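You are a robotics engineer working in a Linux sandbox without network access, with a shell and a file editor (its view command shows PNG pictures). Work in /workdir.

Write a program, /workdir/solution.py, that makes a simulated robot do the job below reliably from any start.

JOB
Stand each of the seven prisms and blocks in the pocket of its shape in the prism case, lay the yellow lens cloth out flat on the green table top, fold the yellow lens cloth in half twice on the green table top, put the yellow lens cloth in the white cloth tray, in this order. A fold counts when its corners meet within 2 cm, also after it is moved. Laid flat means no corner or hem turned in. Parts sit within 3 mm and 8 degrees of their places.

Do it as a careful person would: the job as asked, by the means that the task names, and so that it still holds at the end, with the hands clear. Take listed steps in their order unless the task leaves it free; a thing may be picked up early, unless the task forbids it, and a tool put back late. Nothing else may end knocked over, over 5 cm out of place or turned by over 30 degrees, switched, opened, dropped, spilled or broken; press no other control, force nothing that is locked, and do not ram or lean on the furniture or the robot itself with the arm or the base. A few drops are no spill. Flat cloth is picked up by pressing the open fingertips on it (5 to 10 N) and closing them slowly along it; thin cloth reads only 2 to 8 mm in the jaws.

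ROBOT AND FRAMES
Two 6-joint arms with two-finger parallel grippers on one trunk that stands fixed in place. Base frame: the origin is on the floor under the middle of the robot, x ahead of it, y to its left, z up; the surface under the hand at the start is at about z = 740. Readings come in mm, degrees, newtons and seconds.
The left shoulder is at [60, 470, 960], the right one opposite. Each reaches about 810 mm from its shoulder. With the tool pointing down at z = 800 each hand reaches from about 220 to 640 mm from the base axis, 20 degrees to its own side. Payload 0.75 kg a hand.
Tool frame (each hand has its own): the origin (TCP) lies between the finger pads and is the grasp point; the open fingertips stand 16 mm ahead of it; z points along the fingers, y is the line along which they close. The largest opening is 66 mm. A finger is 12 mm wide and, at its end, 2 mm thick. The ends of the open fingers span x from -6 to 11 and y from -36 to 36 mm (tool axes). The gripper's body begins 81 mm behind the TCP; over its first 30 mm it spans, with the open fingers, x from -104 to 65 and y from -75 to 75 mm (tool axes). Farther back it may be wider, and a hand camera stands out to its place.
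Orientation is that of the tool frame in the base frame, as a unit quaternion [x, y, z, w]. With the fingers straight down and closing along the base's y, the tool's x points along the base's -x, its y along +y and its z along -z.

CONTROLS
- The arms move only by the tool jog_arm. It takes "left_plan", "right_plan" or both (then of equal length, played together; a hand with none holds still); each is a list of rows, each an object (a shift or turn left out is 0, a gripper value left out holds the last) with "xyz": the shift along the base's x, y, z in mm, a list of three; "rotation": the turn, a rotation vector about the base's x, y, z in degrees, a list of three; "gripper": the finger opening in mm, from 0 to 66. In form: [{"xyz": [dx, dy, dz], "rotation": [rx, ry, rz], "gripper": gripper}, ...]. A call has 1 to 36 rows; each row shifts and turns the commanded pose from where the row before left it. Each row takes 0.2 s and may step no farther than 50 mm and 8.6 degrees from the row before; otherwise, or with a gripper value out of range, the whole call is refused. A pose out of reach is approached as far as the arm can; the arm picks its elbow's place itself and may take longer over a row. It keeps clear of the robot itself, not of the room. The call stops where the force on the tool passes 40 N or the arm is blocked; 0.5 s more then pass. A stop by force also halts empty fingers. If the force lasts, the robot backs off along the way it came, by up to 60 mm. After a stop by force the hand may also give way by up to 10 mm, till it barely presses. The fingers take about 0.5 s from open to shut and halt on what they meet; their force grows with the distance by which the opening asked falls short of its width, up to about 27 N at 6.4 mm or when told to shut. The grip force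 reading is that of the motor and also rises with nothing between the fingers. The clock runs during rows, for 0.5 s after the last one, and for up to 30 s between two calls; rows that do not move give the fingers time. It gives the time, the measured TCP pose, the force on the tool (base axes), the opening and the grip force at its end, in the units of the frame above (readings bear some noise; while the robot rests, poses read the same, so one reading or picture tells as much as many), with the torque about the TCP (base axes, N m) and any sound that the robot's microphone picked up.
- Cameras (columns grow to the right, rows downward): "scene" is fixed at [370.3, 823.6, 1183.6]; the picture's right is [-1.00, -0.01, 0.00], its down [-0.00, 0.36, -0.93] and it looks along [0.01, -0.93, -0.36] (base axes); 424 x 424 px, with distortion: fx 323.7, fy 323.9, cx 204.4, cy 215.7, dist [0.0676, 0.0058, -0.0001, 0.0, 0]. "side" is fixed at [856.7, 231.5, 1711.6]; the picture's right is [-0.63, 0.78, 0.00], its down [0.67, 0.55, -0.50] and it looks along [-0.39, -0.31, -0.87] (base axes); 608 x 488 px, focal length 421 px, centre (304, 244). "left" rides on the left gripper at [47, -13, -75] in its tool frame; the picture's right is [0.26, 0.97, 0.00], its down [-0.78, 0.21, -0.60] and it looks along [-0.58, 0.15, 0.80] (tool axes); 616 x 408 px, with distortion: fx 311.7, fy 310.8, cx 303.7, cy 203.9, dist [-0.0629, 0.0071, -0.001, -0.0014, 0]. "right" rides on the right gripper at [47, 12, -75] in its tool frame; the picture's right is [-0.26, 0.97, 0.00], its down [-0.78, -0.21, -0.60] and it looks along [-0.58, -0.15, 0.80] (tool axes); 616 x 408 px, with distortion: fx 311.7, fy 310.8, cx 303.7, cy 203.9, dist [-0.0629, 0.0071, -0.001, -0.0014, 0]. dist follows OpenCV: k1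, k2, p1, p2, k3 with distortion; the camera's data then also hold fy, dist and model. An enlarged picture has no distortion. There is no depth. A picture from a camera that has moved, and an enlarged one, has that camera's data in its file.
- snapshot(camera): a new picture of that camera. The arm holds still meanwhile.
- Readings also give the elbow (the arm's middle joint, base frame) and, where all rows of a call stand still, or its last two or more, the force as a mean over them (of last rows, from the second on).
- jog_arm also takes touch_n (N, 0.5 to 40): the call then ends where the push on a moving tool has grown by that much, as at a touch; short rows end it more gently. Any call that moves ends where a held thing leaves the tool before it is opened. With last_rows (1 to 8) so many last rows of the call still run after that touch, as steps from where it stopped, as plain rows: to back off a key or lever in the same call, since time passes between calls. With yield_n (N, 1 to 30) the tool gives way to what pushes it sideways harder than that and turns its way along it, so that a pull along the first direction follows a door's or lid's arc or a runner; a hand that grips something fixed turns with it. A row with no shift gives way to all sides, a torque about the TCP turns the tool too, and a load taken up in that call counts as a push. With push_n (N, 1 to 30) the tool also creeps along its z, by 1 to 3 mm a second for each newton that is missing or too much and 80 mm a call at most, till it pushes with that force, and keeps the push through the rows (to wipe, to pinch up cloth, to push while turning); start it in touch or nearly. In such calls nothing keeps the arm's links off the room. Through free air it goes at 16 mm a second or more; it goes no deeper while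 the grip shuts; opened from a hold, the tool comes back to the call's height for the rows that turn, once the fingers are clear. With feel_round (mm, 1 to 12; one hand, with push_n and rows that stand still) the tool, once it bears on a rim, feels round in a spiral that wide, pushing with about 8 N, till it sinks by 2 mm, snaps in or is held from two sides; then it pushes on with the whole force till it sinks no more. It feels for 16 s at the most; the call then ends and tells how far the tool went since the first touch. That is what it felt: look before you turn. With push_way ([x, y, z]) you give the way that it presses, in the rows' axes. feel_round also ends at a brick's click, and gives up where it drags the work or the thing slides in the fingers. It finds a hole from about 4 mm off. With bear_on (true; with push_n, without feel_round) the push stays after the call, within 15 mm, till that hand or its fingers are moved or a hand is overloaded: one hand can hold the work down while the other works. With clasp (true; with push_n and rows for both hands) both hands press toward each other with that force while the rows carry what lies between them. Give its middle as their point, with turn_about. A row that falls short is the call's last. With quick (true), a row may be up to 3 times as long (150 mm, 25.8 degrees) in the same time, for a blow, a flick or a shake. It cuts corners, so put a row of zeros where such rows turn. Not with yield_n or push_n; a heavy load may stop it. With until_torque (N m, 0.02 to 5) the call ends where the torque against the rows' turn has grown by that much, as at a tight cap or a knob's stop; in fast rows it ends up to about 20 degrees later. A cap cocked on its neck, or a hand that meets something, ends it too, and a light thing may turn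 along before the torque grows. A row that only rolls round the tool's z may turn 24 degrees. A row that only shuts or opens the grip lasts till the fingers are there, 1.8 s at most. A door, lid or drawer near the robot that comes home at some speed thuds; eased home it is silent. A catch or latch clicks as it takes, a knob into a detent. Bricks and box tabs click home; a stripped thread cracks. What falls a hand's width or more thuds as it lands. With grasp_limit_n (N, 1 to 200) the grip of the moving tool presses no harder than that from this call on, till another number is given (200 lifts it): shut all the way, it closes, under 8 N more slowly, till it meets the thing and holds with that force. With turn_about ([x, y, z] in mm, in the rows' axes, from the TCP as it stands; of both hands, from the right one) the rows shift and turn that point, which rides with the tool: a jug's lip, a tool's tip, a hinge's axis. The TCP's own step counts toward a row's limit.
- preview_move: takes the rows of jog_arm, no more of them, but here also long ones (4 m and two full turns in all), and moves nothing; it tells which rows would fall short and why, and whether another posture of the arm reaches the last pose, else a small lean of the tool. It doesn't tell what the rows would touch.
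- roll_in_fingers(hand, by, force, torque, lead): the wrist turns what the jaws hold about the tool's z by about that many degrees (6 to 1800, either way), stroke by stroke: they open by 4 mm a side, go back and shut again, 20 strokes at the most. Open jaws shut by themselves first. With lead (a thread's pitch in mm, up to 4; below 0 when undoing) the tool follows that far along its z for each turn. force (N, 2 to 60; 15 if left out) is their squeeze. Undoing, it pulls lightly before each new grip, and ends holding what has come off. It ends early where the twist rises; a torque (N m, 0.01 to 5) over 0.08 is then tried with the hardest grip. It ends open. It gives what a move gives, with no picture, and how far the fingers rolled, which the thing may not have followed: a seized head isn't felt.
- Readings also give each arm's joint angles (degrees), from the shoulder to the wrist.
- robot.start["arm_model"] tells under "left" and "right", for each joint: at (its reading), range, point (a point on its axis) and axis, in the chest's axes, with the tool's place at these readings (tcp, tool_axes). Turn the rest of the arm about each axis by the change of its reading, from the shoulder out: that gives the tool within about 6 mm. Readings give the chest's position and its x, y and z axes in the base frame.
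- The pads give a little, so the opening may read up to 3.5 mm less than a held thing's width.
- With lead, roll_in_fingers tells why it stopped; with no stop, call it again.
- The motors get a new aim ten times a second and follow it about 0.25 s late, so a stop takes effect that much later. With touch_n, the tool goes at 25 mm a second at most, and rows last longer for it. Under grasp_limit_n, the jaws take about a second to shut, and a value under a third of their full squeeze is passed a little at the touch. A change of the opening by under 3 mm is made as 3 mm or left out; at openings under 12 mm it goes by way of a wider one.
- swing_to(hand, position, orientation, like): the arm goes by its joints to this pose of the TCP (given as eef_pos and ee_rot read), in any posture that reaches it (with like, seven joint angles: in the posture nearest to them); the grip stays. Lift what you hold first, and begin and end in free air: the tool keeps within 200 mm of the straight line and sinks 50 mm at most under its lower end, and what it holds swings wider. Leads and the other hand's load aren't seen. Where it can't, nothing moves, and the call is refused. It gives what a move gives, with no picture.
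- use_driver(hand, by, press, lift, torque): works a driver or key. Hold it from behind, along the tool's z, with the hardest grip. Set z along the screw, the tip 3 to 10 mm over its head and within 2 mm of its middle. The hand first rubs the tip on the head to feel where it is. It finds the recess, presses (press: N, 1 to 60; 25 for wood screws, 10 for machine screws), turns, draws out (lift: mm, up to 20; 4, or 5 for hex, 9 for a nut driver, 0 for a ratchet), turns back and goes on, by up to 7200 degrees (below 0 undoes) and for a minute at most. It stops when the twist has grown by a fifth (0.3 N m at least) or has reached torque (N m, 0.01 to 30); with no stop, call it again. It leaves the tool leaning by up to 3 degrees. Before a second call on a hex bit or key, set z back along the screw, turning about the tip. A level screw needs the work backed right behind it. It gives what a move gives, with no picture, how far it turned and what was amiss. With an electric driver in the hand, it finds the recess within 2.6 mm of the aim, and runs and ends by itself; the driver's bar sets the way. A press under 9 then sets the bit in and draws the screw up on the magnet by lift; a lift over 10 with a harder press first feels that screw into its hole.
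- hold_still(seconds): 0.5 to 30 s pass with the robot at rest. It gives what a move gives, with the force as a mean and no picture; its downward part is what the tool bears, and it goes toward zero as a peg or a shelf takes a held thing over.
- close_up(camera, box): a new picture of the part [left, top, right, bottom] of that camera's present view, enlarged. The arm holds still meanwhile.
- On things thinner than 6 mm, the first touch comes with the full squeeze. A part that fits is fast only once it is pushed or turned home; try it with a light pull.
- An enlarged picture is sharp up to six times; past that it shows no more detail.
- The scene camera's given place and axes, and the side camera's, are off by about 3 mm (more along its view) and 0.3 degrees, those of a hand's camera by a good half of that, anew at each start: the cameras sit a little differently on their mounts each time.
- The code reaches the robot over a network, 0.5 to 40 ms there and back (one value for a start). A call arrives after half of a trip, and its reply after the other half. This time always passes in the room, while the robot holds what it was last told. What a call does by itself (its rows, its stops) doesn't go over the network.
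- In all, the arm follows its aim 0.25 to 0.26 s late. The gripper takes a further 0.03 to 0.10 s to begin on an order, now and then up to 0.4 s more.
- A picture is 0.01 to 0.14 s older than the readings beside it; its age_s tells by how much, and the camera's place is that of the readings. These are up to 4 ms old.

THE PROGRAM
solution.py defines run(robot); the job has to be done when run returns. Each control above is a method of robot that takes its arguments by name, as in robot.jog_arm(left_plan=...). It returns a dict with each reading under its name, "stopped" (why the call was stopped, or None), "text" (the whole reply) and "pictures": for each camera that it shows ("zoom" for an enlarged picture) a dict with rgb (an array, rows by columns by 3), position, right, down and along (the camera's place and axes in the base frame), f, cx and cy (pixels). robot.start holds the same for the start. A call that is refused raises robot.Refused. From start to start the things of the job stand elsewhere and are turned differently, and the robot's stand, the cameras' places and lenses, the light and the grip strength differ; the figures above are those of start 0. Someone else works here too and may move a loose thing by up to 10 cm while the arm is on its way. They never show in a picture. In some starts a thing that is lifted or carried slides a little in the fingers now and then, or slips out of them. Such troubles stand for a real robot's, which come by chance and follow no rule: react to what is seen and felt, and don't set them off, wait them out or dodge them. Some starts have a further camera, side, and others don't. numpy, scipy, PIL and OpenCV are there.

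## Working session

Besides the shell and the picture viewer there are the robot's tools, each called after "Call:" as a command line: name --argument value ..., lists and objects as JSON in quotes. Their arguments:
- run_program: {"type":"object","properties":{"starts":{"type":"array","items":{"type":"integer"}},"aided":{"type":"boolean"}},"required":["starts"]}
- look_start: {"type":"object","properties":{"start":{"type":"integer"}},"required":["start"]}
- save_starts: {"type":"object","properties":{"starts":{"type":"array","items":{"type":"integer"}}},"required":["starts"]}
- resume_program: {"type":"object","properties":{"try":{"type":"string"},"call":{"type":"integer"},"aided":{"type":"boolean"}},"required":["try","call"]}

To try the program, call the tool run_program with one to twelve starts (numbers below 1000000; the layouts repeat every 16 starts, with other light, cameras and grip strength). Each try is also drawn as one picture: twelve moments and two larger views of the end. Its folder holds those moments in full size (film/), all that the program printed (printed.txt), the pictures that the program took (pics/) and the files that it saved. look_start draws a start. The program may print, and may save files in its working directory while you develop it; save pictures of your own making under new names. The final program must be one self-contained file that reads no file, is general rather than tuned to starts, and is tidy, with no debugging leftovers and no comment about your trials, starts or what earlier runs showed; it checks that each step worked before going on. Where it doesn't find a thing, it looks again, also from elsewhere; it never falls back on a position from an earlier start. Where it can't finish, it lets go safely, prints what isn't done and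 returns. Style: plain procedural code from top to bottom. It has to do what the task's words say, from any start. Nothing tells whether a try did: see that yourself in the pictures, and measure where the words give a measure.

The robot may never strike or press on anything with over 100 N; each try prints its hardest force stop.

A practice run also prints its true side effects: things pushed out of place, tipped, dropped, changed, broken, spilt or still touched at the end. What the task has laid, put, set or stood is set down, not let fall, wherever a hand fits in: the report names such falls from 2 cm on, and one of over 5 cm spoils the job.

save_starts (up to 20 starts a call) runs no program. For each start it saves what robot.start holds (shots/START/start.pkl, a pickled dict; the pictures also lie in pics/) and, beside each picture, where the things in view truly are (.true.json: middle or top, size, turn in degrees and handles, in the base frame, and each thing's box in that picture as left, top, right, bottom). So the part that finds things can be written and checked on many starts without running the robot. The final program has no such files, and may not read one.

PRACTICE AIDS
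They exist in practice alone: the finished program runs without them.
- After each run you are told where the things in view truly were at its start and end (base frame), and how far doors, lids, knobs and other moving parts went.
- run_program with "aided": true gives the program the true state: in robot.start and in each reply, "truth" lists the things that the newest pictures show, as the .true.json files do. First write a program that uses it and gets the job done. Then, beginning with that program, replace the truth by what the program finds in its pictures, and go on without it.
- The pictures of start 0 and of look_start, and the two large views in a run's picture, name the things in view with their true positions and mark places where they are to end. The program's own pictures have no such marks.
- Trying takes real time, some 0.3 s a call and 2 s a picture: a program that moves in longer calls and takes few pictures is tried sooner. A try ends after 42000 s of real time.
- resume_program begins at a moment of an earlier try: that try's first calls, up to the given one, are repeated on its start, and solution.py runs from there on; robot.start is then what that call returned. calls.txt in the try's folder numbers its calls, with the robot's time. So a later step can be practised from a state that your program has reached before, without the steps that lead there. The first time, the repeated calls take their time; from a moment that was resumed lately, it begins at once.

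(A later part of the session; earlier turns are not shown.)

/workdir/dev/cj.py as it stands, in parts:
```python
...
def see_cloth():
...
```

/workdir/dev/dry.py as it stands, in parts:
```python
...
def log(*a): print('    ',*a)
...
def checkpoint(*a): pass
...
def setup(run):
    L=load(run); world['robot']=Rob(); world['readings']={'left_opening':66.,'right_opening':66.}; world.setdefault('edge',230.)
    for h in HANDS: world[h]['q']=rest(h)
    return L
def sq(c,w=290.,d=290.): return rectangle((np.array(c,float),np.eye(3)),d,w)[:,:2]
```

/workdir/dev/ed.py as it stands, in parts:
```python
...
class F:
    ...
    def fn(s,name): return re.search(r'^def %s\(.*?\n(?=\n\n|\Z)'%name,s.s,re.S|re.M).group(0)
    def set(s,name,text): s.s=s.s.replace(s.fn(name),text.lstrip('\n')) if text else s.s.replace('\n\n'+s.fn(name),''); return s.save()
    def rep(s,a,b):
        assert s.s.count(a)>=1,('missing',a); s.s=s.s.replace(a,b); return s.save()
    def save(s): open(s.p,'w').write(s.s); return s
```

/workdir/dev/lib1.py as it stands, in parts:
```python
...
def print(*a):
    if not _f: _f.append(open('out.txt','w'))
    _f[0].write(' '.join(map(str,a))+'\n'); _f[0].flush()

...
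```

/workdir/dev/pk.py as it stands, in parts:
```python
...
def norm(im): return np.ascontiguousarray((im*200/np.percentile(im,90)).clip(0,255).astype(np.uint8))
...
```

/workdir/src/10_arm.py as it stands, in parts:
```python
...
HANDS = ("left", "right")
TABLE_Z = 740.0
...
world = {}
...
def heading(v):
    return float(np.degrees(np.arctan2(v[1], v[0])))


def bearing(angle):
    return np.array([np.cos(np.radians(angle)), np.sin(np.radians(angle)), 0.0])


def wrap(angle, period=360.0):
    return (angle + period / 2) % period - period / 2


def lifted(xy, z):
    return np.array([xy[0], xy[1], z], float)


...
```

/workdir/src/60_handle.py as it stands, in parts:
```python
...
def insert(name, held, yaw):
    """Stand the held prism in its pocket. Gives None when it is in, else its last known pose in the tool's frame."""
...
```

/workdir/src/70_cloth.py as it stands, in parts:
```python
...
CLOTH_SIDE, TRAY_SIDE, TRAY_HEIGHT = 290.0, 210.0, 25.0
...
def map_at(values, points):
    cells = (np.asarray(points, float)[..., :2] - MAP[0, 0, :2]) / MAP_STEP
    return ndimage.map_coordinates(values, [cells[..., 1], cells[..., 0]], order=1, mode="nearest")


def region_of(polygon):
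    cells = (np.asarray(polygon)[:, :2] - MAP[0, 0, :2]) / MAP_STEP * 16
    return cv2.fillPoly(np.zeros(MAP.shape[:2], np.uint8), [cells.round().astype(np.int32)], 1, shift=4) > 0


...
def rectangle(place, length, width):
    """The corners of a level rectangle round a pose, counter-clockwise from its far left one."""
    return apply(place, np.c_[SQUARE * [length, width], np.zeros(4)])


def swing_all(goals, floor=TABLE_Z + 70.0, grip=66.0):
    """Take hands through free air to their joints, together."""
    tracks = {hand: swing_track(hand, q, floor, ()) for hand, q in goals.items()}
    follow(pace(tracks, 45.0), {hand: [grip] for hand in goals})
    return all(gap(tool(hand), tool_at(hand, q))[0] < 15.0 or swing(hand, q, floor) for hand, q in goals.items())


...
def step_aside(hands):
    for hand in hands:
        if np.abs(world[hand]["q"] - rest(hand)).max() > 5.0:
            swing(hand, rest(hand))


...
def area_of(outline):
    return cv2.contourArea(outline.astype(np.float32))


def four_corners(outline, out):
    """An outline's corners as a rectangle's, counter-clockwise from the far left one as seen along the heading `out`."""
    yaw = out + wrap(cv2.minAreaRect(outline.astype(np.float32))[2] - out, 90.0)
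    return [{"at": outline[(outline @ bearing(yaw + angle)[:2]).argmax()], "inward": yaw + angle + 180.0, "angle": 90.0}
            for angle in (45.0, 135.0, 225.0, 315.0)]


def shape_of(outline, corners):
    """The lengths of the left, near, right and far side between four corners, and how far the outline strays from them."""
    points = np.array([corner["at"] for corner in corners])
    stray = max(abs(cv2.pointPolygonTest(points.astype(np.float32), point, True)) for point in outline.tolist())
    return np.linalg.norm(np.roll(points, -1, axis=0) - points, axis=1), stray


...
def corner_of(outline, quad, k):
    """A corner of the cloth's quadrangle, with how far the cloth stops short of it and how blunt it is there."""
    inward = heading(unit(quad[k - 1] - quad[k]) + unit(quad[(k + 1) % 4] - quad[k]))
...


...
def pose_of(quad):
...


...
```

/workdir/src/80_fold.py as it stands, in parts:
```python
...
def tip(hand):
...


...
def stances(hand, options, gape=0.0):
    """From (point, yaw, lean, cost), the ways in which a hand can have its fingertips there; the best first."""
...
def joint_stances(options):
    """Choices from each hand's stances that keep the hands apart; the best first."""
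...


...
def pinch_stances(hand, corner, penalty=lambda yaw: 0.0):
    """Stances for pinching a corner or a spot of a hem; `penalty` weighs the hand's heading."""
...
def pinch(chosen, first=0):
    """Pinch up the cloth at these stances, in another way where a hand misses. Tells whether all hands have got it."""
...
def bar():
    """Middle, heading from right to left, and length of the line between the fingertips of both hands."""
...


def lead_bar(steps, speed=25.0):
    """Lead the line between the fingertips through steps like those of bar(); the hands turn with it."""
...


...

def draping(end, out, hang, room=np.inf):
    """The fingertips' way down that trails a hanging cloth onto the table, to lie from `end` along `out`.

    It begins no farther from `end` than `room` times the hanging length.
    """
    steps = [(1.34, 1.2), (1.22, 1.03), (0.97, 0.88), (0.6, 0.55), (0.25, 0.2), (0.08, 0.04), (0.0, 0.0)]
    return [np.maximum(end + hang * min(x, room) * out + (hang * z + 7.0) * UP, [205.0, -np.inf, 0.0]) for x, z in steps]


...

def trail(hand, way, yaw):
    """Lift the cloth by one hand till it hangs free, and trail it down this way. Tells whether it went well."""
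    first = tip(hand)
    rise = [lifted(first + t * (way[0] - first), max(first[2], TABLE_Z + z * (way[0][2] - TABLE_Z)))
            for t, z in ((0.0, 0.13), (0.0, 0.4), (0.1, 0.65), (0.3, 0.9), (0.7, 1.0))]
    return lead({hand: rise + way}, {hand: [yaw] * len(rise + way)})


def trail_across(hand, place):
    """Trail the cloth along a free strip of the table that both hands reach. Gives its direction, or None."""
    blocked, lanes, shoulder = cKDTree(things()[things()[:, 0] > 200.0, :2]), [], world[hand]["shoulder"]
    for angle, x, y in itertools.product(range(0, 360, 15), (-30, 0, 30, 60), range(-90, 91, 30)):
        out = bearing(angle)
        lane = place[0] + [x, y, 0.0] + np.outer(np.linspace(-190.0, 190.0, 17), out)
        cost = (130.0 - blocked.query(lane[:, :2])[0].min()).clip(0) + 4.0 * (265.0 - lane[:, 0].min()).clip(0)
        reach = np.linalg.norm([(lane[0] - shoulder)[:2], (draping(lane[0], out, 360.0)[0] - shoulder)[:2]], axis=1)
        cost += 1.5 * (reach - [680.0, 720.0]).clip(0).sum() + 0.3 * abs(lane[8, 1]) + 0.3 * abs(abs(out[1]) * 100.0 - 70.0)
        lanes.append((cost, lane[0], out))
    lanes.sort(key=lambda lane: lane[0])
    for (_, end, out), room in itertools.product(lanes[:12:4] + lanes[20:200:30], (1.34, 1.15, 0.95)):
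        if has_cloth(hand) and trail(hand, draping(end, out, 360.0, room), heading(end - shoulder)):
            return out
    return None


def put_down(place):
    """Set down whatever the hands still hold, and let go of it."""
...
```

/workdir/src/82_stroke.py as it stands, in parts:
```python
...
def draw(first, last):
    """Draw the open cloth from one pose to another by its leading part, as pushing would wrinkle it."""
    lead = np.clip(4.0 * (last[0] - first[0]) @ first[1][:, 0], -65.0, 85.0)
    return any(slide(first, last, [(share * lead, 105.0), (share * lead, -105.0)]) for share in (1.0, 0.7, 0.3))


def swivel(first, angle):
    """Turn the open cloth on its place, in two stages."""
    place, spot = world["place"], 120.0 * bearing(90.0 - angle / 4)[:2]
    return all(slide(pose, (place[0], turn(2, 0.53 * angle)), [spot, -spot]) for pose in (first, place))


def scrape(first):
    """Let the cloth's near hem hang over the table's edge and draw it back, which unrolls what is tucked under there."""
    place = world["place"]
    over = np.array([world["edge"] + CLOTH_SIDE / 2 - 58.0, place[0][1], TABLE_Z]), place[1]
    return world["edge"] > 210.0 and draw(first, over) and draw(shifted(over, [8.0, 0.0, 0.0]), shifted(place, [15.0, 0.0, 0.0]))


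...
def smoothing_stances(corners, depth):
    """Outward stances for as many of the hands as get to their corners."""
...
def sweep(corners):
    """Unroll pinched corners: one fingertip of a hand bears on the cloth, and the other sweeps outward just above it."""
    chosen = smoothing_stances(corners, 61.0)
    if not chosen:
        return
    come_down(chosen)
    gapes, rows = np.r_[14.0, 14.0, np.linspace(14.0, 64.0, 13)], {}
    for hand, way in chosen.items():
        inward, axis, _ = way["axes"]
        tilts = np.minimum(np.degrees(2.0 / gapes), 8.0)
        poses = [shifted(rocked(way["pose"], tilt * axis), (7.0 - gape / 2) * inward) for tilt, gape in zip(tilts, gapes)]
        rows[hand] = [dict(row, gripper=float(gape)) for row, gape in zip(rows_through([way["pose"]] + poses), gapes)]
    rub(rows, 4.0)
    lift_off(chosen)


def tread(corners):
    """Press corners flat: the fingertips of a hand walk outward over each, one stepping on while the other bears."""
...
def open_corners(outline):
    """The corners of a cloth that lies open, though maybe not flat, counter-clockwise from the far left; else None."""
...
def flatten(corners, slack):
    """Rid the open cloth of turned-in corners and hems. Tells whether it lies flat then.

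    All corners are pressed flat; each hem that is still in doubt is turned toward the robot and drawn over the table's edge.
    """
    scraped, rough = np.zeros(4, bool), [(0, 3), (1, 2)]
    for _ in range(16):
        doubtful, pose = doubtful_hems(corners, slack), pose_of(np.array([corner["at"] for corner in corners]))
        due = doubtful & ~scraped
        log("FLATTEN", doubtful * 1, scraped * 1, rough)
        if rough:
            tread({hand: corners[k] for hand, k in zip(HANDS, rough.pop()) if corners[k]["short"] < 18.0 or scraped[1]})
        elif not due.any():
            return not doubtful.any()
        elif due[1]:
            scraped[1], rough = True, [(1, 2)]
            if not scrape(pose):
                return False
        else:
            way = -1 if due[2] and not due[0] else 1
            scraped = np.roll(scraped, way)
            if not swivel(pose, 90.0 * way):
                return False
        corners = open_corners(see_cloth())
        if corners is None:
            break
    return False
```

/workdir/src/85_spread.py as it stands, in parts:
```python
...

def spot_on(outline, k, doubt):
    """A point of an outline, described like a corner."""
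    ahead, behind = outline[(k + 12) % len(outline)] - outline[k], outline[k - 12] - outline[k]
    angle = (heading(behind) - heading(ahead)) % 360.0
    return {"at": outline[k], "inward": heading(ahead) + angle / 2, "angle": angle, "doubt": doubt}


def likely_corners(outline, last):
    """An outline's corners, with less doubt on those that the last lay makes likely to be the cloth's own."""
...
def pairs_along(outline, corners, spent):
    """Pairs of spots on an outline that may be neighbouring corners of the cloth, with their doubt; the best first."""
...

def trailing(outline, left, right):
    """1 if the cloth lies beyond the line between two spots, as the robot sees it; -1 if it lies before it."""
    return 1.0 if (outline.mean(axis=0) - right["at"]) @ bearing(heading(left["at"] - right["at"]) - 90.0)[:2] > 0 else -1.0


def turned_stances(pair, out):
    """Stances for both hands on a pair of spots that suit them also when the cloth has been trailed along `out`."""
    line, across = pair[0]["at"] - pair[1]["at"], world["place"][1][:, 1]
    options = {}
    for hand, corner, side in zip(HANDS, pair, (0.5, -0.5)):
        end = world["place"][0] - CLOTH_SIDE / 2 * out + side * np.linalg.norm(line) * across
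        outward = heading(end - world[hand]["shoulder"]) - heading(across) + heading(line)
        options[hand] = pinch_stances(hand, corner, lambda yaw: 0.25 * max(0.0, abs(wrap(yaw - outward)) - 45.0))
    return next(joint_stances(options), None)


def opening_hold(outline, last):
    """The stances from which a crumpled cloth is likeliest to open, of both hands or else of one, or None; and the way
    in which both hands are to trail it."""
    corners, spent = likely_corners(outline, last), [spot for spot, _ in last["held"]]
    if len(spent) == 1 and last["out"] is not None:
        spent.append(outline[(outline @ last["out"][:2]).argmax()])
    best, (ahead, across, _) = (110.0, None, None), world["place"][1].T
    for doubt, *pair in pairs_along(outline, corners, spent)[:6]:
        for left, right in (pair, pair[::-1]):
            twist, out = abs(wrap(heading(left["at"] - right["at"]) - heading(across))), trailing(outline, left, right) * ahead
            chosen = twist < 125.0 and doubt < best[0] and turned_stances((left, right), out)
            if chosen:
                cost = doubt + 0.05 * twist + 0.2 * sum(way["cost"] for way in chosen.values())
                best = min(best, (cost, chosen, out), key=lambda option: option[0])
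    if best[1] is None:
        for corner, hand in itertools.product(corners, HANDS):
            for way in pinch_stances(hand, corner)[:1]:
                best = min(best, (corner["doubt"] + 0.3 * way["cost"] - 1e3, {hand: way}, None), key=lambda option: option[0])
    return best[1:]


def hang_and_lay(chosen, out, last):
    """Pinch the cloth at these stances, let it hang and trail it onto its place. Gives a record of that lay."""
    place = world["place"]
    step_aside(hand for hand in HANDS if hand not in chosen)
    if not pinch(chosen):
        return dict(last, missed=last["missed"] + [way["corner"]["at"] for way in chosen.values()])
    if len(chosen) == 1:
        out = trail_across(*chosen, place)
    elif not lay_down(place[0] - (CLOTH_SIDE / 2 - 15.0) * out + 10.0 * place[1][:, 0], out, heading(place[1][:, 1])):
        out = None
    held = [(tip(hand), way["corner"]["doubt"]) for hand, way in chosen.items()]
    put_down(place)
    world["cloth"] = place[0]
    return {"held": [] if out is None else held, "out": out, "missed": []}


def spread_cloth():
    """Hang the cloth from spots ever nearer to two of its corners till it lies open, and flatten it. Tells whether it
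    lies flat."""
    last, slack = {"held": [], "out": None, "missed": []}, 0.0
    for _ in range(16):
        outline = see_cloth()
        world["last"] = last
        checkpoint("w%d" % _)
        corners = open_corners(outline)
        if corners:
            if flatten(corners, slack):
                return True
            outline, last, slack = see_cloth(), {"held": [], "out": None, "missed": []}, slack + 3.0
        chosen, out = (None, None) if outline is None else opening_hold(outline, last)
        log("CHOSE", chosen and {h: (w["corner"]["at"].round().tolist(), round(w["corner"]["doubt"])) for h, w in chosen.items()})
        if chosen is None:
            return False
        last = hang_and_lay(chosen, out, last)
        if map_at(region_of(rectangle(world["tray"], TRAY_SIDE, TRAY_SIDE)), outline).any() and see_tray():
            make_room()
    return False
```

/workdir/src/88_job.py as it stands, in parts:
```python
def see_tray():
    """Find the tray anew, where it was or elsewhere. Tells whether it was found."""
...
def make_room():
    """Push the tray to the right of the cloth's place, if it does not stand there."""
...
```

View /workdir/v/a.png

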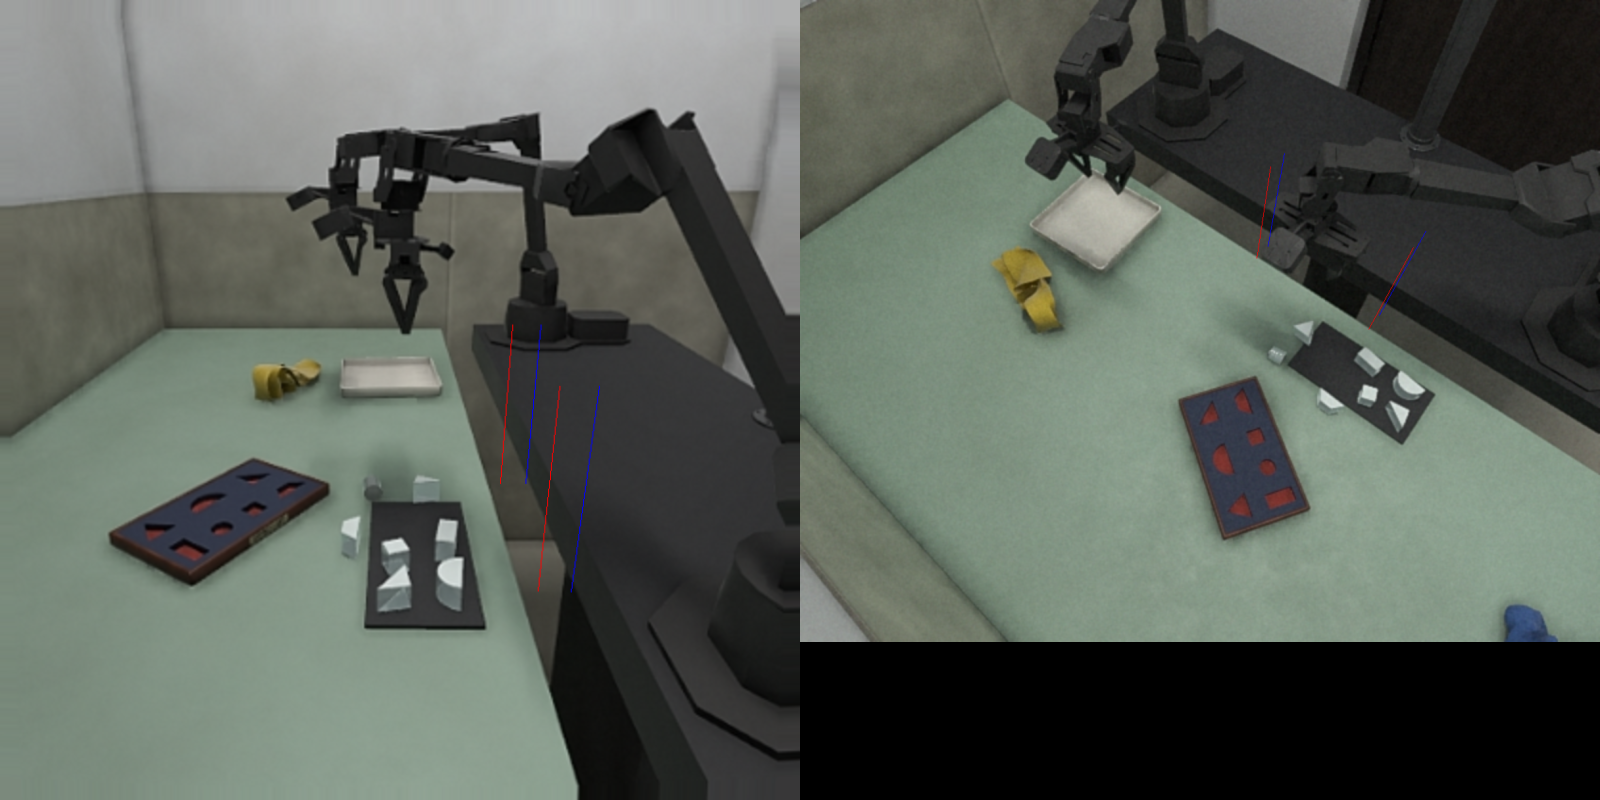

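```bash
cd /workdir && cat > /tmp/e.py <<'EOF'
import sys; sys.path.insert(0,'dev')
from ed import F
f=F('src/80_fold.py')
f.set('lay_down','''
def lay_down(end):
    """Lift the cloth by both hands, draw it taut, let it hang before the table's edge and trail it over that edge to a
    point. Tells whether it went well."""
    middle, angle, length = bar()
    for hand in HANDS:
        world[hand]["to bar"] = world[hand]["stance"]["yaw"] - angle
    top = end + [-215.0, 0.0, 340.0]
    rise = [(lifted(middle + t * (top - middle), TABLE_Z + z * (top[2] - TABLE_Z)), angle + t * wrap(90.0 - angle),
             length - 6.0) for t, z in ((0.0, 0.15), (0.05, 0.4), (0.2, 0.7), (0.45, 0.9), (0.7, 1.0), (1.0, 1.0))]
    if not lead_bar(rise):
        return False
    length = stretch(top, 90.0, length - 6.0, 340.0)
    for near, dip in ((187.0, 90.0), (200.0, 90.0), (215.0, 0.0), (245.0, 0.0), (290.0, 0.0))[2 * (world["edge"] < 210.0):]:
        way = [(near + 35.0, 335.0), (near, 305.0), (near + 2.0, 300.0 - dip), (near + 85.0, 250.0 - dip),
               (end[0] - 170.0, 160.0 - 0.7 * dip), (end[0] - 70.0, 50.0), (end[0] - 22.0, 17.0), (end[0], 7.0)]
        log("  near", near)
        if lead_bar([(np.array([x, end[1], TABLE_Z + z]), 90.0, length) for x, z in way]):
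            return True
    return False
'''.replace('2 * (world["edge"] < 210.0)','2 if world["edge"] < 210.0 else 0'))
d=f.fn('draping'); f.set('draping','')
f.rep('def trail(hand, way, yaw):',d.replace('hang, room','room').replace('hang * ','360.0 * ')+'\n\ndef trail(hand, way, yaw):').rep('out, 360.0','out')
s=F('src/85_spread.py')
s.set('trailing','')
s.set('turned_stances','''
def turned_stances(pair):
    """Stances for both hands on a pair of spots that suit them also when these have become the cloth's far corners."""
    line, options = pair[0]["at"] - pair[1]["at"], {}
    for hand, corner, side in zip(HANDS, pair, (0.5, -0.5)):
        end = world["place"][0] + [CLOTH_SIDE / 2, side * np.linalg.norm(line), 0.0]
        outward = heading(end - world[hand]["shoulder"]) - 90.0 + heading(line)
        options[hand] = pinch_stances(hand, corner, lambda yaw: 0.25 * max(0.0, abs(wrap(yaw - outward)) - 45.0))
    return next(joint_stances(options), None)
''')
s.set('opening_hold','''
def opening_hold(outline, last):
    """The stances from which a crumpled cloth is likeliest to open, of both hands or else of one; None out of reach."""
    corners, spent, best = likely_corners(outline, last), [spot for spot, _ in last["held"]], (110.0, None)
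    if len(spent) == 1:
        spent.append(outline[(outline @ last["out"][:2]).argmax()])
    for doubt, *pair in pairs_along(outline, corners, spent)[:6]:
        for left, right in (pair, pair[::-1]):
            twist = abs(wrap(heading(left["at"] - right["at"]) - 90.0))
            chosen = twist < 125.0 and doubt < best[0] and turned_stances((left, right))
            if chosen:
                cost = doubt + 0.05 * twist + 0.2 * sum(way["cost"] for way in chosen.values())
                best = min(best, (cost, chosen), key=lambda option: option[0])
    if best[1] is None:
        for corner, hand in itertools.product(corners, HANDS):
            for way in pinch_stances(hand, corner)[:1]:
                best = min(best, (corner["doubt"] + 0.3 * way["cost"] - 1e3, {hand: way}), key=lambda option: option[0])
    return best[1]
''')
s.set('hang_and_lay','''
def hang_and_lay(chosen, last):
    """Pinch the cloth at these stances, let it hang and trail it onto its place. Gives a record of that lay."""
    place = world["place"]
    step_aside(hand for hand in HANDS if hand not in chosen)
    if not pinch(chosen):
        return dict(last, missed=last["missed"] + [way["corner"]["at"] for way in chosen.values()])
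    if len(chosen) == 1:
        out = trail_across(*chosen, place)
    else:
        out = bearing(180.0) if lay_down(place[0] + [CLOTH_SIDE / 2 - 8.0, 0.0, 0.0]) else None
    held = [(tip(hand), way["corner"]["doubt"]) for hand, way in chosen.items()]
    put_down(place)
    world["cloth"] = place[0]
    return NO_LAY if out is None else {"held": held, "out": out, "missed": []}


def turn_longest_hem(outline):
    """Of a cloth with a side hem folded in, turn the longest side to the robot. Tells whether there was such a hem."""
    corners = four_corners(outline, 0.0)
    (left, near, right, far), stray = shape_of(outline, corners)
    if area_of(outline) < 0.66 * CLOTH_SIDE ** 2 or stray > 35.0 or max(left, right) < max(near, far) + 10.0:
        return False
    swivel(pose_of(np.array([corner["at"] for corner in corners])), 90.0 if left > right else -90.0, 0.2 * (near + far))
    return True
''')
s.set('spread_cloth','''
def spread_cloth():
    """Hang the cloth from spots ever nearer to two of its corners till it lies open, and flatten it. Tells whether it
    lies flat."""
    last, slack = NO_LAY, 0.0
    for _ in range(20):
        outline = see_cloth()
        world["last"] = last
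        checkpoint("w%d" % _)
        corners = open_corners(outline)
        if corners and flatten(corners, slack):
            return True
        if corners:
            outline, last, slack = see_cloth(), NO_LAY, slack + 3.0
        if outline is not None and turn_longest_hem(outline):
            outline, last = see_cloth(), NO_LAY
        chosen = None if outline is None else opening_hold(outline, last)
        log("CHOSE", chosen and {h: (w["corner"]["at"].round().tolist(), round(w["corner"]["doubt"])) for h, w in chosen.items()})
        if chosen is None:
            return False
        last = hang_and_lay(chosen, last)
        if map_at(region_of(rectangle(world["tray"], TRAY_SIDE, TRAY_SIDE)), outline).any() and see_tray():
            make_room()
    return False
''')
s.rep('def spot_on(','# The record of a lay: the spots that were held, the way in which the cloth trails from them, and spots missed since.\nNO_LAY = {"held": [], "out": None, "missed": []}\n\n\ndef spot_on(')
k=F('src/82_stroke.py')
k.rep('def swivel(first, angle):','def swivel(first, angle, radius=120.0):').rep('120.0 * bearing(90.0 - angle / 4)','radius * bearing(90.0 - angle / 4)')
k.rep('return world["edge"] > 210.0 and draw(first','return draw(first')
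k.rep('-65.0, 85.0)','max(-65.0, 235.0 - last[0][0]), 85.0)')
k.rep('''            tread({hand: corners[k] for hand, k in zip(HANDS, rough.pop()) if corners[k]["short"] < 18.0 or scraped[1]})
''','''            pair = {hand: corners[k] for hand, k in zip(HANDS, rough.pop()) if corners[k]["short"] < 18.0 or scraped[1]}
            sweep({hand: corner for hand, corner in pair.items() if corner["blunt"] + 0.5 * corner["short"] > 15.0})
            tread(pair)
''').rep('chosen = smoothing_stances(corners, 61.0)','chosen = corners and smoothing_stances(corners, 61.0)')
EOF
python3 /tmp/e.py; cat > /tmp/t.py <<'EOF'
exec(open('/workdir/dev/dry.py').read())
def rel(*a): pass
def inspect(ch):
    swing_all({hand: way["hover"] for hand, way in ch.items()}, TABLE_Z + 65.0)
    return {h:w['corner'] for h,w in ch.items()}
def stretch(m,a,l,most): return l
def take_readings(r,c=None): return {'stopped':None}
for run in ('109_start32','109_start35','109_start36','109_start46'):
  for pair in ((1,2),(0,3),(0,1),(1,0)):
    setup(run); world['loose']={}; p=world['place'][0]
    q=sq(p+[10,0,0],280,280); ch=turned_stances([dict(corner_of(q,q,k),doubt=1) for k in pair]); print(run,p,pair,ch and [(round(w['yaw']),w['lean']) for w in ch.values()])
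    if ch: print('   ',hang_and_lay(ch,NO_LAY)['out'])
  setup(run); print('scrape',scrape(world['place']))
EOF
python3 /tmp/t.py 2>&1 | tr '\n' ' ' | sed 's/109_/\n/g; s/  */ /g' | cut -c1-200 | head -60
```

```text
start32 [ 390. -185. 740.] (1, 2) [(0, 0), (0, -15)] near 187.0 [-1. 0. 0.] 
start32 [ 390. -185. 740.] (0, 3) [(-30, 40), (60, 15)] near 187.0 [-1. 0. 0.] 
start32 [ 390. -185. 740.] (0, 1) [(-45, 40), (0, 0)] near 187.0 [-1. 0. 0.] 
start32 [ 390. -185. 740.] (1, 0) [(30, 0), (90, 30)] near 187.0 [-1. 0. 0.] NO SLIDE [ 390. -185. 740.] [ 312. -185. 740.] [-65. 105. 0.] {'left': 0, 'right': 7} scrape True 
start35 [420. 0. 740.] (1, 2) [(15, 0), (-15, 0)] near 187.0 [-1. 0. 0.] 
start35 [420. 0. 740.] (0, 3) [(-45, 15), (45, 15)] near 187.0 [-1. 0. 0.] 
start35 [420. 0. 740.] (0, 1) [(-60, 15), (-90, -30)] near 187.0 [-1. 0. 0.] 
start35 [420. 0. 740.] (1, 0) None NO SLIDE [420. 0. 740.] [308. 0. 740.] [-65. 105. 0.] {'left': 5, 'right': 5} scrape True 
start36 [ 420. -115. 740.] (1, 2) [(0, 15), (-15, -15)] near 187.0 [-1. 0. 0.] 
start36 [ 420. -115. 740.] (0, 3) [(-45, 30), (45, 15)] near 187.0 [-1. 0. 0.] 
start36 [ 420. -115. 740.] (0, 1) [(-45, 30), (0, 15)] near 187.0 [-1. 0. 0.] 
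start36 [ 420. -115. 740.] (1, 0) None NO SLIDE [ 420. -115. 740.] [ 308. -115. 740.] [-65. 105. 0.] {'left': 0, 'right': 5} scrape True 
start46 [ 420. -110. 740.] (1, 2) [(0, 15), (-15, -15)] near 215.0 [-1. 0. 0.] 
start46 [ 420. -110. 740.] (0, 3) [(-45, 30), (45, 15)] near 215.0 [-1. 0. 0.] 
start46 [ 420. -110. 740.] (0, 1) [(-45, 30), (0, 15)] near 215.0 [-1. 0. 0.] 
start46 [ 420. -110. 740.] (1, 0) None NO SLIDE [ 420. -110. 740.] [ 264. -110. 740.] [-29. 105. 0.] {'left': 0, 'right': 5} NO SLIDE [ 420. -110. 740.] [ 264. -110. 740.] [-20.3 105. 0. ] {'left': 0,
```

```bash
cd /workdir && python3 /tmp/t.py 2>&1 | tail -4 | cut -c1-200; sed -n '/^def obstacles/,/^$/p' src/*.py; cat > /tmp/t4.py <<'EOF'
exec(open('/workdir/dev/dry.py').read())
setup('109_start46'); world['loose']={}; print(world['edge'])
for h,y in (('left',-5),('right',-215)):
  for x in (200,215,230,245,260):
    w=stances(h,[(np.array([x,y,738.]),yaw,lean,0) for yaw in range(-180,180,15) for lean in (-45,-30,-15,0,15,30)],50.)
    print(h,x,[(a['yaw'],a['lean'],round(a['cost'])) for a in w[:8]])
EOF
python3 /tmp/t4.py
```

```text
     NO SLIDE [ 420. -110.  740.] [ 264. -110.  740.] [-29. 105.   0.] {'left': 0, 'right': 5}
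     NO SLIDE [ 420. -110.  740.] [ 264. -110.  740.] [-20.3 105.    0. ] {'left': 0, 'right': 5}
     NO SLIDE [ 420. -110.  740.] [ 264. -110.  740.] [ -8.7 105.    0. ] {'left': 0, 'right': 8}
scrape False
def obstacles(but):
    """Points on all that stands about, except for the prism `but`."""
    poses = dict(world["loose"], **{name: seat(name) for name in world["seated"]})
    points = [apply(pose, wire_frame(name, 4.0)[0]) for name, pose in poses.items() if name != but]
    lid = grid_on(-CASE_HALF, CASE_HALF + 0.1, 7.0, 0.0).reshape(-1, 3)
    return np.concatenate(points + [apply(world["case"], lid), PLATFORM])

177.0
left 200 [(0, -30, 31), (-180, 30, 37), (0, -15, 37), (0, -45, 39)]
left 215 [(-180, 15, 9), (0, -30, 14), (-15, -30, 14), (15, -30, 15), (-165, 30, 15), (-180, 30, 17), (165, 30, 19), (15, -45, 20)]
left 230 [(-165, 15, 6), (-180, 15, 10), (-150, 30, 13), (0, -15, 13), (165, 15, 13), (0, -30, 14), (15, -30, 15), (-165, 30, 15)]
left 245 [(-150, 15, 3), (-165, 15, 6), (-30, -15, 9), (-180, 0, 9), (-15, -15, 9), (0, -15, 9), (15, -15, 9), (30, -15, 10)]
left 260 [(-135, 15, 2), (-150, 15, 3), (-165, 0, 5), (-165, 15, 7), (-45, -15, 8), (-30, -15, 9), (-15, -15, 9), (0, -15, 9)]
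right 200 [(0, -30, 30), (0, -45, 33), (0, -15, 38), (-180, 30, 43)]
right 215 [(15, -30, 13), (0, -30, 14), (-15, -30, 14), (-180, 15, 15), (15, -45, 17), (0, -45, 18), (-15, -45, 19), (30, -45, 21)]
right 230 [(30, -30, 12), (15, -30, 13), (0, -15, 13), (165, 15, 13), (0, -30, 14), (-15, -30, 14), (-180, 15, 15), (-30, -30, 15)]
right 245 [(30, -15, 8), (15, -15, 9), (0, -15, 9), (-15, -15, 9), (45, -30, 12), (30, -30, 12), (165, 15, 12), (15, -30, 13)]
right 260 [(45, -15, 8), (30, -15, 8), (15, -15, 8), (0, -15, 9), (-15, -15, 9), (45, -30, 11), (-30, -15, 12), (60, -30, 12)]
```

```bash
cd /workdir && ls && wc -l src/*.py && cp -r src src_v9 && cat src/82_stroke.py | cut -c1-200
```

```text
__pycache__
dev
pics
runs
shots
solution.py
src
src_old
src_v2
src_v3
src_v4
src_v5
src_v6
src_v7
src_v8_ridge
start0
v
   205 src/10_arm.py
   192 src/20_move.py
   133 src/30_see.py
   171 src/40_case.py
    76 src/45_calibrate.py
   209 src/50_prisms.py
   449 src/60_handle.py
   227 src/70_cloth.py
   343 src/80_fold.py
   204 src/82_stroke.py
   126 src/85_spread.py
   182 src/87_folds.py
   151 src/88_job.py
    14 src/90_start.py
  2682 total


# ---------------------------------------------------------------- sliding and smoothing the cloth

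# One step of two fingertips that walk along the cloth, row by row: the hand's tilt, its advance and its opening.
FINGER_STEP = [(8, 0.0, 14), (8, 0.0, 14), (8, 4.5, 23), (8, 4.5, 23), (0, 4.5, 23), (0, 4.5, 23),
               (-8, 4.5, 23), (-8, 4.5, 23), (-8, 9.0, 14), (-8, 9.0, 14), (0, 9.0, 14)]


def lift_off(hands):
    move({hand: [shifted(tool(hand), 40.0 * UP)] for hand in hands}, 10.0)
    if any(map(has_cloth, hands)):
        set_grips({hand: 30.0 for hand in hands})


def rows_through(poses):
    return [{"xyz": (b[0] - a[0]).round(3).tolist(), "rotation": to_rotvec(b[1] @ a[1].T).round(3).tolist()}
            for a, b in zip(poses, poses[1:])]


def rocked(pose, rotvec):
    """A pose turned about its fingertips."""
    R = to_matrix(rotvec) @ pose[1]
    return pose[0] + (pose[1] - R) @ TIP, R


def come_down(chosen):
    """Bring the hands over their stances and set them down gently."""
    def poses(height):
        return {hand: shifted(way["pose"], height * UP) for hand, way in chosen.items()}

    over = {hand: posture_for(hand, pose, 0.0) for hand, pose in poses(45.0).items()}
    swing_all({hand: q for hand, q in over.items() if q is not None}, TABLE_Z + 45.0, max(way["gape"] for way in chosen.values()))
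    settle(poses(10.0), 1.5, 2)
    move({hand: [pose] for hand, pose in poses(0.0).items()}, 4.0)


def riding_stances(hand, frames, yaws, gape):
    """Stances on the origin of the first of some frames, from which a hand can go along with it to the others."""
    ways = stances(hand, [(frames[0][0] + 2.0 * UP, yaw, lean, 2.0 * k)
                          for k, yaw in enumerate(yaws) for lean in (-30, -15, 0, 15, 30, 40, 47)], gape)
    points = things()
    for way in ways:
        way["own"] = compose(inverse(frames[0]), way["pose"])
        for pose in [shifted(way["pose"], 45.0 * UP)] + [shifted(compose(frame, way["own"]), -4.0 * UP) for frame in frames[1:]]:
            way["cost"] += effort(hand, pose)[1] if clearance(pose, gape, points) > 5.0 else np.inf
    return sorted((way for way in ways if way["cost"] < np.inf), key=lambda way: way["cost"])


def slide(first, last, spots):
    """Slide the cloth from one pose to another, with the fingertips of the left and the right hand on two spots of it.
    Tells whether they reach that far."""
    count = min(int(np.max(np.divide(gap(first, last), (8.0, 3.5)))) + 1, 33)
    spots, frames, options = np.c_[spots, [0.0, 0.0]], {}, {}
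    for hand, spot in zip(HANDS, spots):
        taut = 3.0 * unit(spot - spots.mean(axis=0))
        frames[hand] = [compose(blend(first, last, t), (spot + t * taut, np.eye(3))) for t in np.linspace(0.0, 1.0, count + 1)]
        stages = [frames[hand][k] for k in (0, count // 2, count)]
        outward = heading(first[1] @ stages[1][1].T @ (stages[1][0] - world[hand]["shoulder"]))
        options[hand] = riding_stances(hand, stages, outward + np.array([0.0, -20.0, 20.0, -40.0, 40.0]), 50.0)
    chosen = next(joint_stances(options), None)
    if chosen is None:
        log("NO SLIDE", first[0], last[0], spots[0], {h: len(w) for h, w in options.items()})
        return False
    come_down(chosen)
    rub({hand: rows_through([compose(frame, way["own"]) for frame in frames[hand]]) for hand, way in chosen.items()}, 2.0)
    probe("slid", [])
    world["cloth"] = last[0]
    lift_off(HANDS)
    return True


def draw(first, last):
    """Draw the open cloth from one pose to another by its leading part, as pushing would wrinkle it."""
    lead = np.clip(4.0 * (last[0] - first[0]) @ first[1][:, 0], max(-65.0, 235.0 - last[0][0]), 85.0)
    return any(slide(first, last, [(share * lead, 105.0), (share * lead, -105.0)]) for share in (1.0, 0.7, 0.3))


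def swivel(first, angle, radius=120.0):
    """Turn the open cloth on its place, in two stages."""
    place, spot = world["place"], radius * bearing(90.0 - angle / 4)[:2]
    return all(slide(pose, (place[0], turn(2, 0.53 * angle)), [spot, -spot]) for pose in (first, place))


def scrape(first):
    """Let the cloth's near hem hang over the table's edge and draw it back, which unrolls what is tucked under there."""
    place = world["place"]
    over = np.array([world["edge"] + CLOTH_SIDE / 2 - 58.0, place[0][1], TABLE_Z]), place[1]
    return draw(first, over) and draw(shifted(over, [8.0, 0.0, 0.0]), shifted(place, [15.0, 0.0, 0.0]))


def outward_stances(hand, corner, depth):
    """Stances at a depth within a corner from which a hand's fingertips can work outward over it; the best first."""
    stages, ways = [(np.array([x, 0.0, 0.0]), turn(1, tilt)) for x, tilt in ((depth, 0), (depth, 8), (depth, -8), (14, 8), (14, -8))], []
    for off in (0.0, -12.0, 12.0, -24.0, 24.0, -36.0, 36.0):
        frame = frame_of(dict(corner, inward=corner["inward"] + off))
        ways += [dict(way, axes=frame[1].T, cost=way["cost"] + abs(off)) for way in riding_stances(
            hand, [compose(frame, stage) for stage in stages], corner["inward"] + off + np.array([-90.0, 90.0]), 14.0)]
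    return sorted(ways, key=lambda way: way["cost"])


def smoothing_stances(corners, depth):
    """Outward stances for as many of the hands as get to their corners."""
    options = {hand: outward_stances(hand, corner, depth) for hand, corner in corners.items()}
    chosen = next((ways for hands in [corners] + [[hand] for hand in corners]
                   for ways in joint_stances({hand: options[hand] for hand in hands})), {})
    log("  smooth", {h: (round(w["yaw"]), w["lean"]) for h, w in chosen.items()})
    step_aside(hand for hand in HANDS if hand not in chosen)
    return chosen


def sweep(corners):
    """Unroll pinched corners: one fingertip of a hand bears on the cloth, and the other sweeps outward just above it."""
    chosen = corners and smoothing_stances(corners, 61.0)
    if not chosen:
        return
    come_down(chosen)
    gapes, rows = np.r_[14.0, 14.0, np.linspace(14.0, 64.0, 13)], {}
    for hand, way in chosen.items():
        inward, axis, _ = way["axes"]
        tilts = np.minimum(np.degrees(2.0 / gapes), 8.0)
        poses = [shifted(rocked(way["pose"], tilt * axis), (7.0 - gape / 2) * inward) for tilt, gape in zip(tilts, gapes)]
        rows[hand] = [dict(row, gripper=float(gape)) for row, gape in zip(rows_through([way["pose"]] + poses), gapes)]
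    rub(rows, 4.0)
    lift_off(chosen)


def tread(corners):
    """Press corners flat: the fingertips of a hand walk outward over each, one stepping on while the other bears."""
    chosen = corners and smoothing_stances(corners, 56.0)
    if not chosen:
        return
    come_down(chosen)
    rows = {}
    for hand, way in chosen.items():
        inward, axis, _ = way["axes"]
        rows[hand] = rows_through([way["pose"]] + [shifted(rocked(way["pose"], tilt * axis), -out * inward) for tilt, out, _ in FINGER_STEP])
        for k in (2, 8):
            rows[hand][k]["gripper"] = FINGER_STEP[k][2]
    for _ in range(2):
        rub({hand: 3 * own for hand, own in rows.items()}, 3.0)
    lift_off(chosen)


def smooth(corner):
    """Sweep a corner of several layers and tread it flat with the right hand, taking aim before either."""
    for stroke in (sweep, tread):
        for way in smoothing_stances({"right": corner}, 56.0).values():
            over = hover_joints("right", dict(way, point=pinch_point(corner, 15.0)))
            if over is not None and swing_all({"right": over}, TABLE_Z + 45.0):
                corner = find_tip("right", corner, 35.0) or corner
            rel("before " + stroke.__name__, {"right": corner})
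            stroke({"right": corner})
    rel("smoothed", {"right": corner})


def open_corners(outline):
    """The corners of a cloth that lies open, though maybe not flat, counter-clockwise from the far left; else None."""
    if outline is None:
        return None
    quad = quadrangle(outline, 0.0)
    if area_of(outline) < 0.87 * CLOTH_SIDE ** 2 or np.abs(sides_of(quad) - 283.0).max() > 32.0:
        return None
    corners = [corner_of(outline, quad, k) for k in range(4)]
    log("OPEN", [(round(c["short"]), round(c["blunt"])) for c in corners], sides_of(quad).round())
    return corners if all(-12.0 < corner["short"] < 36.0 for corner in corners) else None


def doubtful_hems(corners, slack):
    """For the left, near, right and far hem: whether it or one of its corners may be turned in."""
    blunt = np.array([corner["blunt"] + 0.5 * corner["short"] > 15.0 + slack for corner in corners])
    short = sides_of([corner["at"] for corner in corners]) < CLOTH_SIDE - 13.0 - slack
    return blunt | np.roll(blunt, -1) | np.roll(short, 1) | np.roll(short, -1)


def flatten(corners, slack):
    """Rid the open cloth of turned-in corners and hems. Tells whether it lies flat then.

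    All corners are pressed flat; each hem that is still in doubt is turned toward the robot and drawn over the table's edge.
    """
    scraped, rough = np.zeros(4, bool), [(0, 3), (1, 2)]
    for _ in range(16):
        doubtful, pose = doubtful_hems(corners, slack), pose_of(np.array([corner["at"] for corner in corners]))
        due = doubtful & ~scraped
        log("FLATTEN", doubtful * 1, scraped * 1, rough)
        if rough:
            pair = {hand: corners[k] for hand, k in zip(HANDS, rough.pop()) if corners[k]["short"] < 18.0 or scraped[1]}
            sweep({hand: corner for hand, corner in pair.items() if corner["blunt"] + 0.5 * corner["short"] > 15.0})
            tread(pair)
        elif not due.any():
            return not doubtful.any()
        elif due[1]:
            scraped[1], rough = True, [(1, 2)]
            if not scrape(pose):
                return False
        else:
            way = -1 if due[2] and not due[0] else 1
            scraped = np.roll(scraped, way)
            if not swivel(pose, 90.0 * way):
                return False
        corners = open_corners(see_cloth())
        if corners is None:
            break
    return False
```

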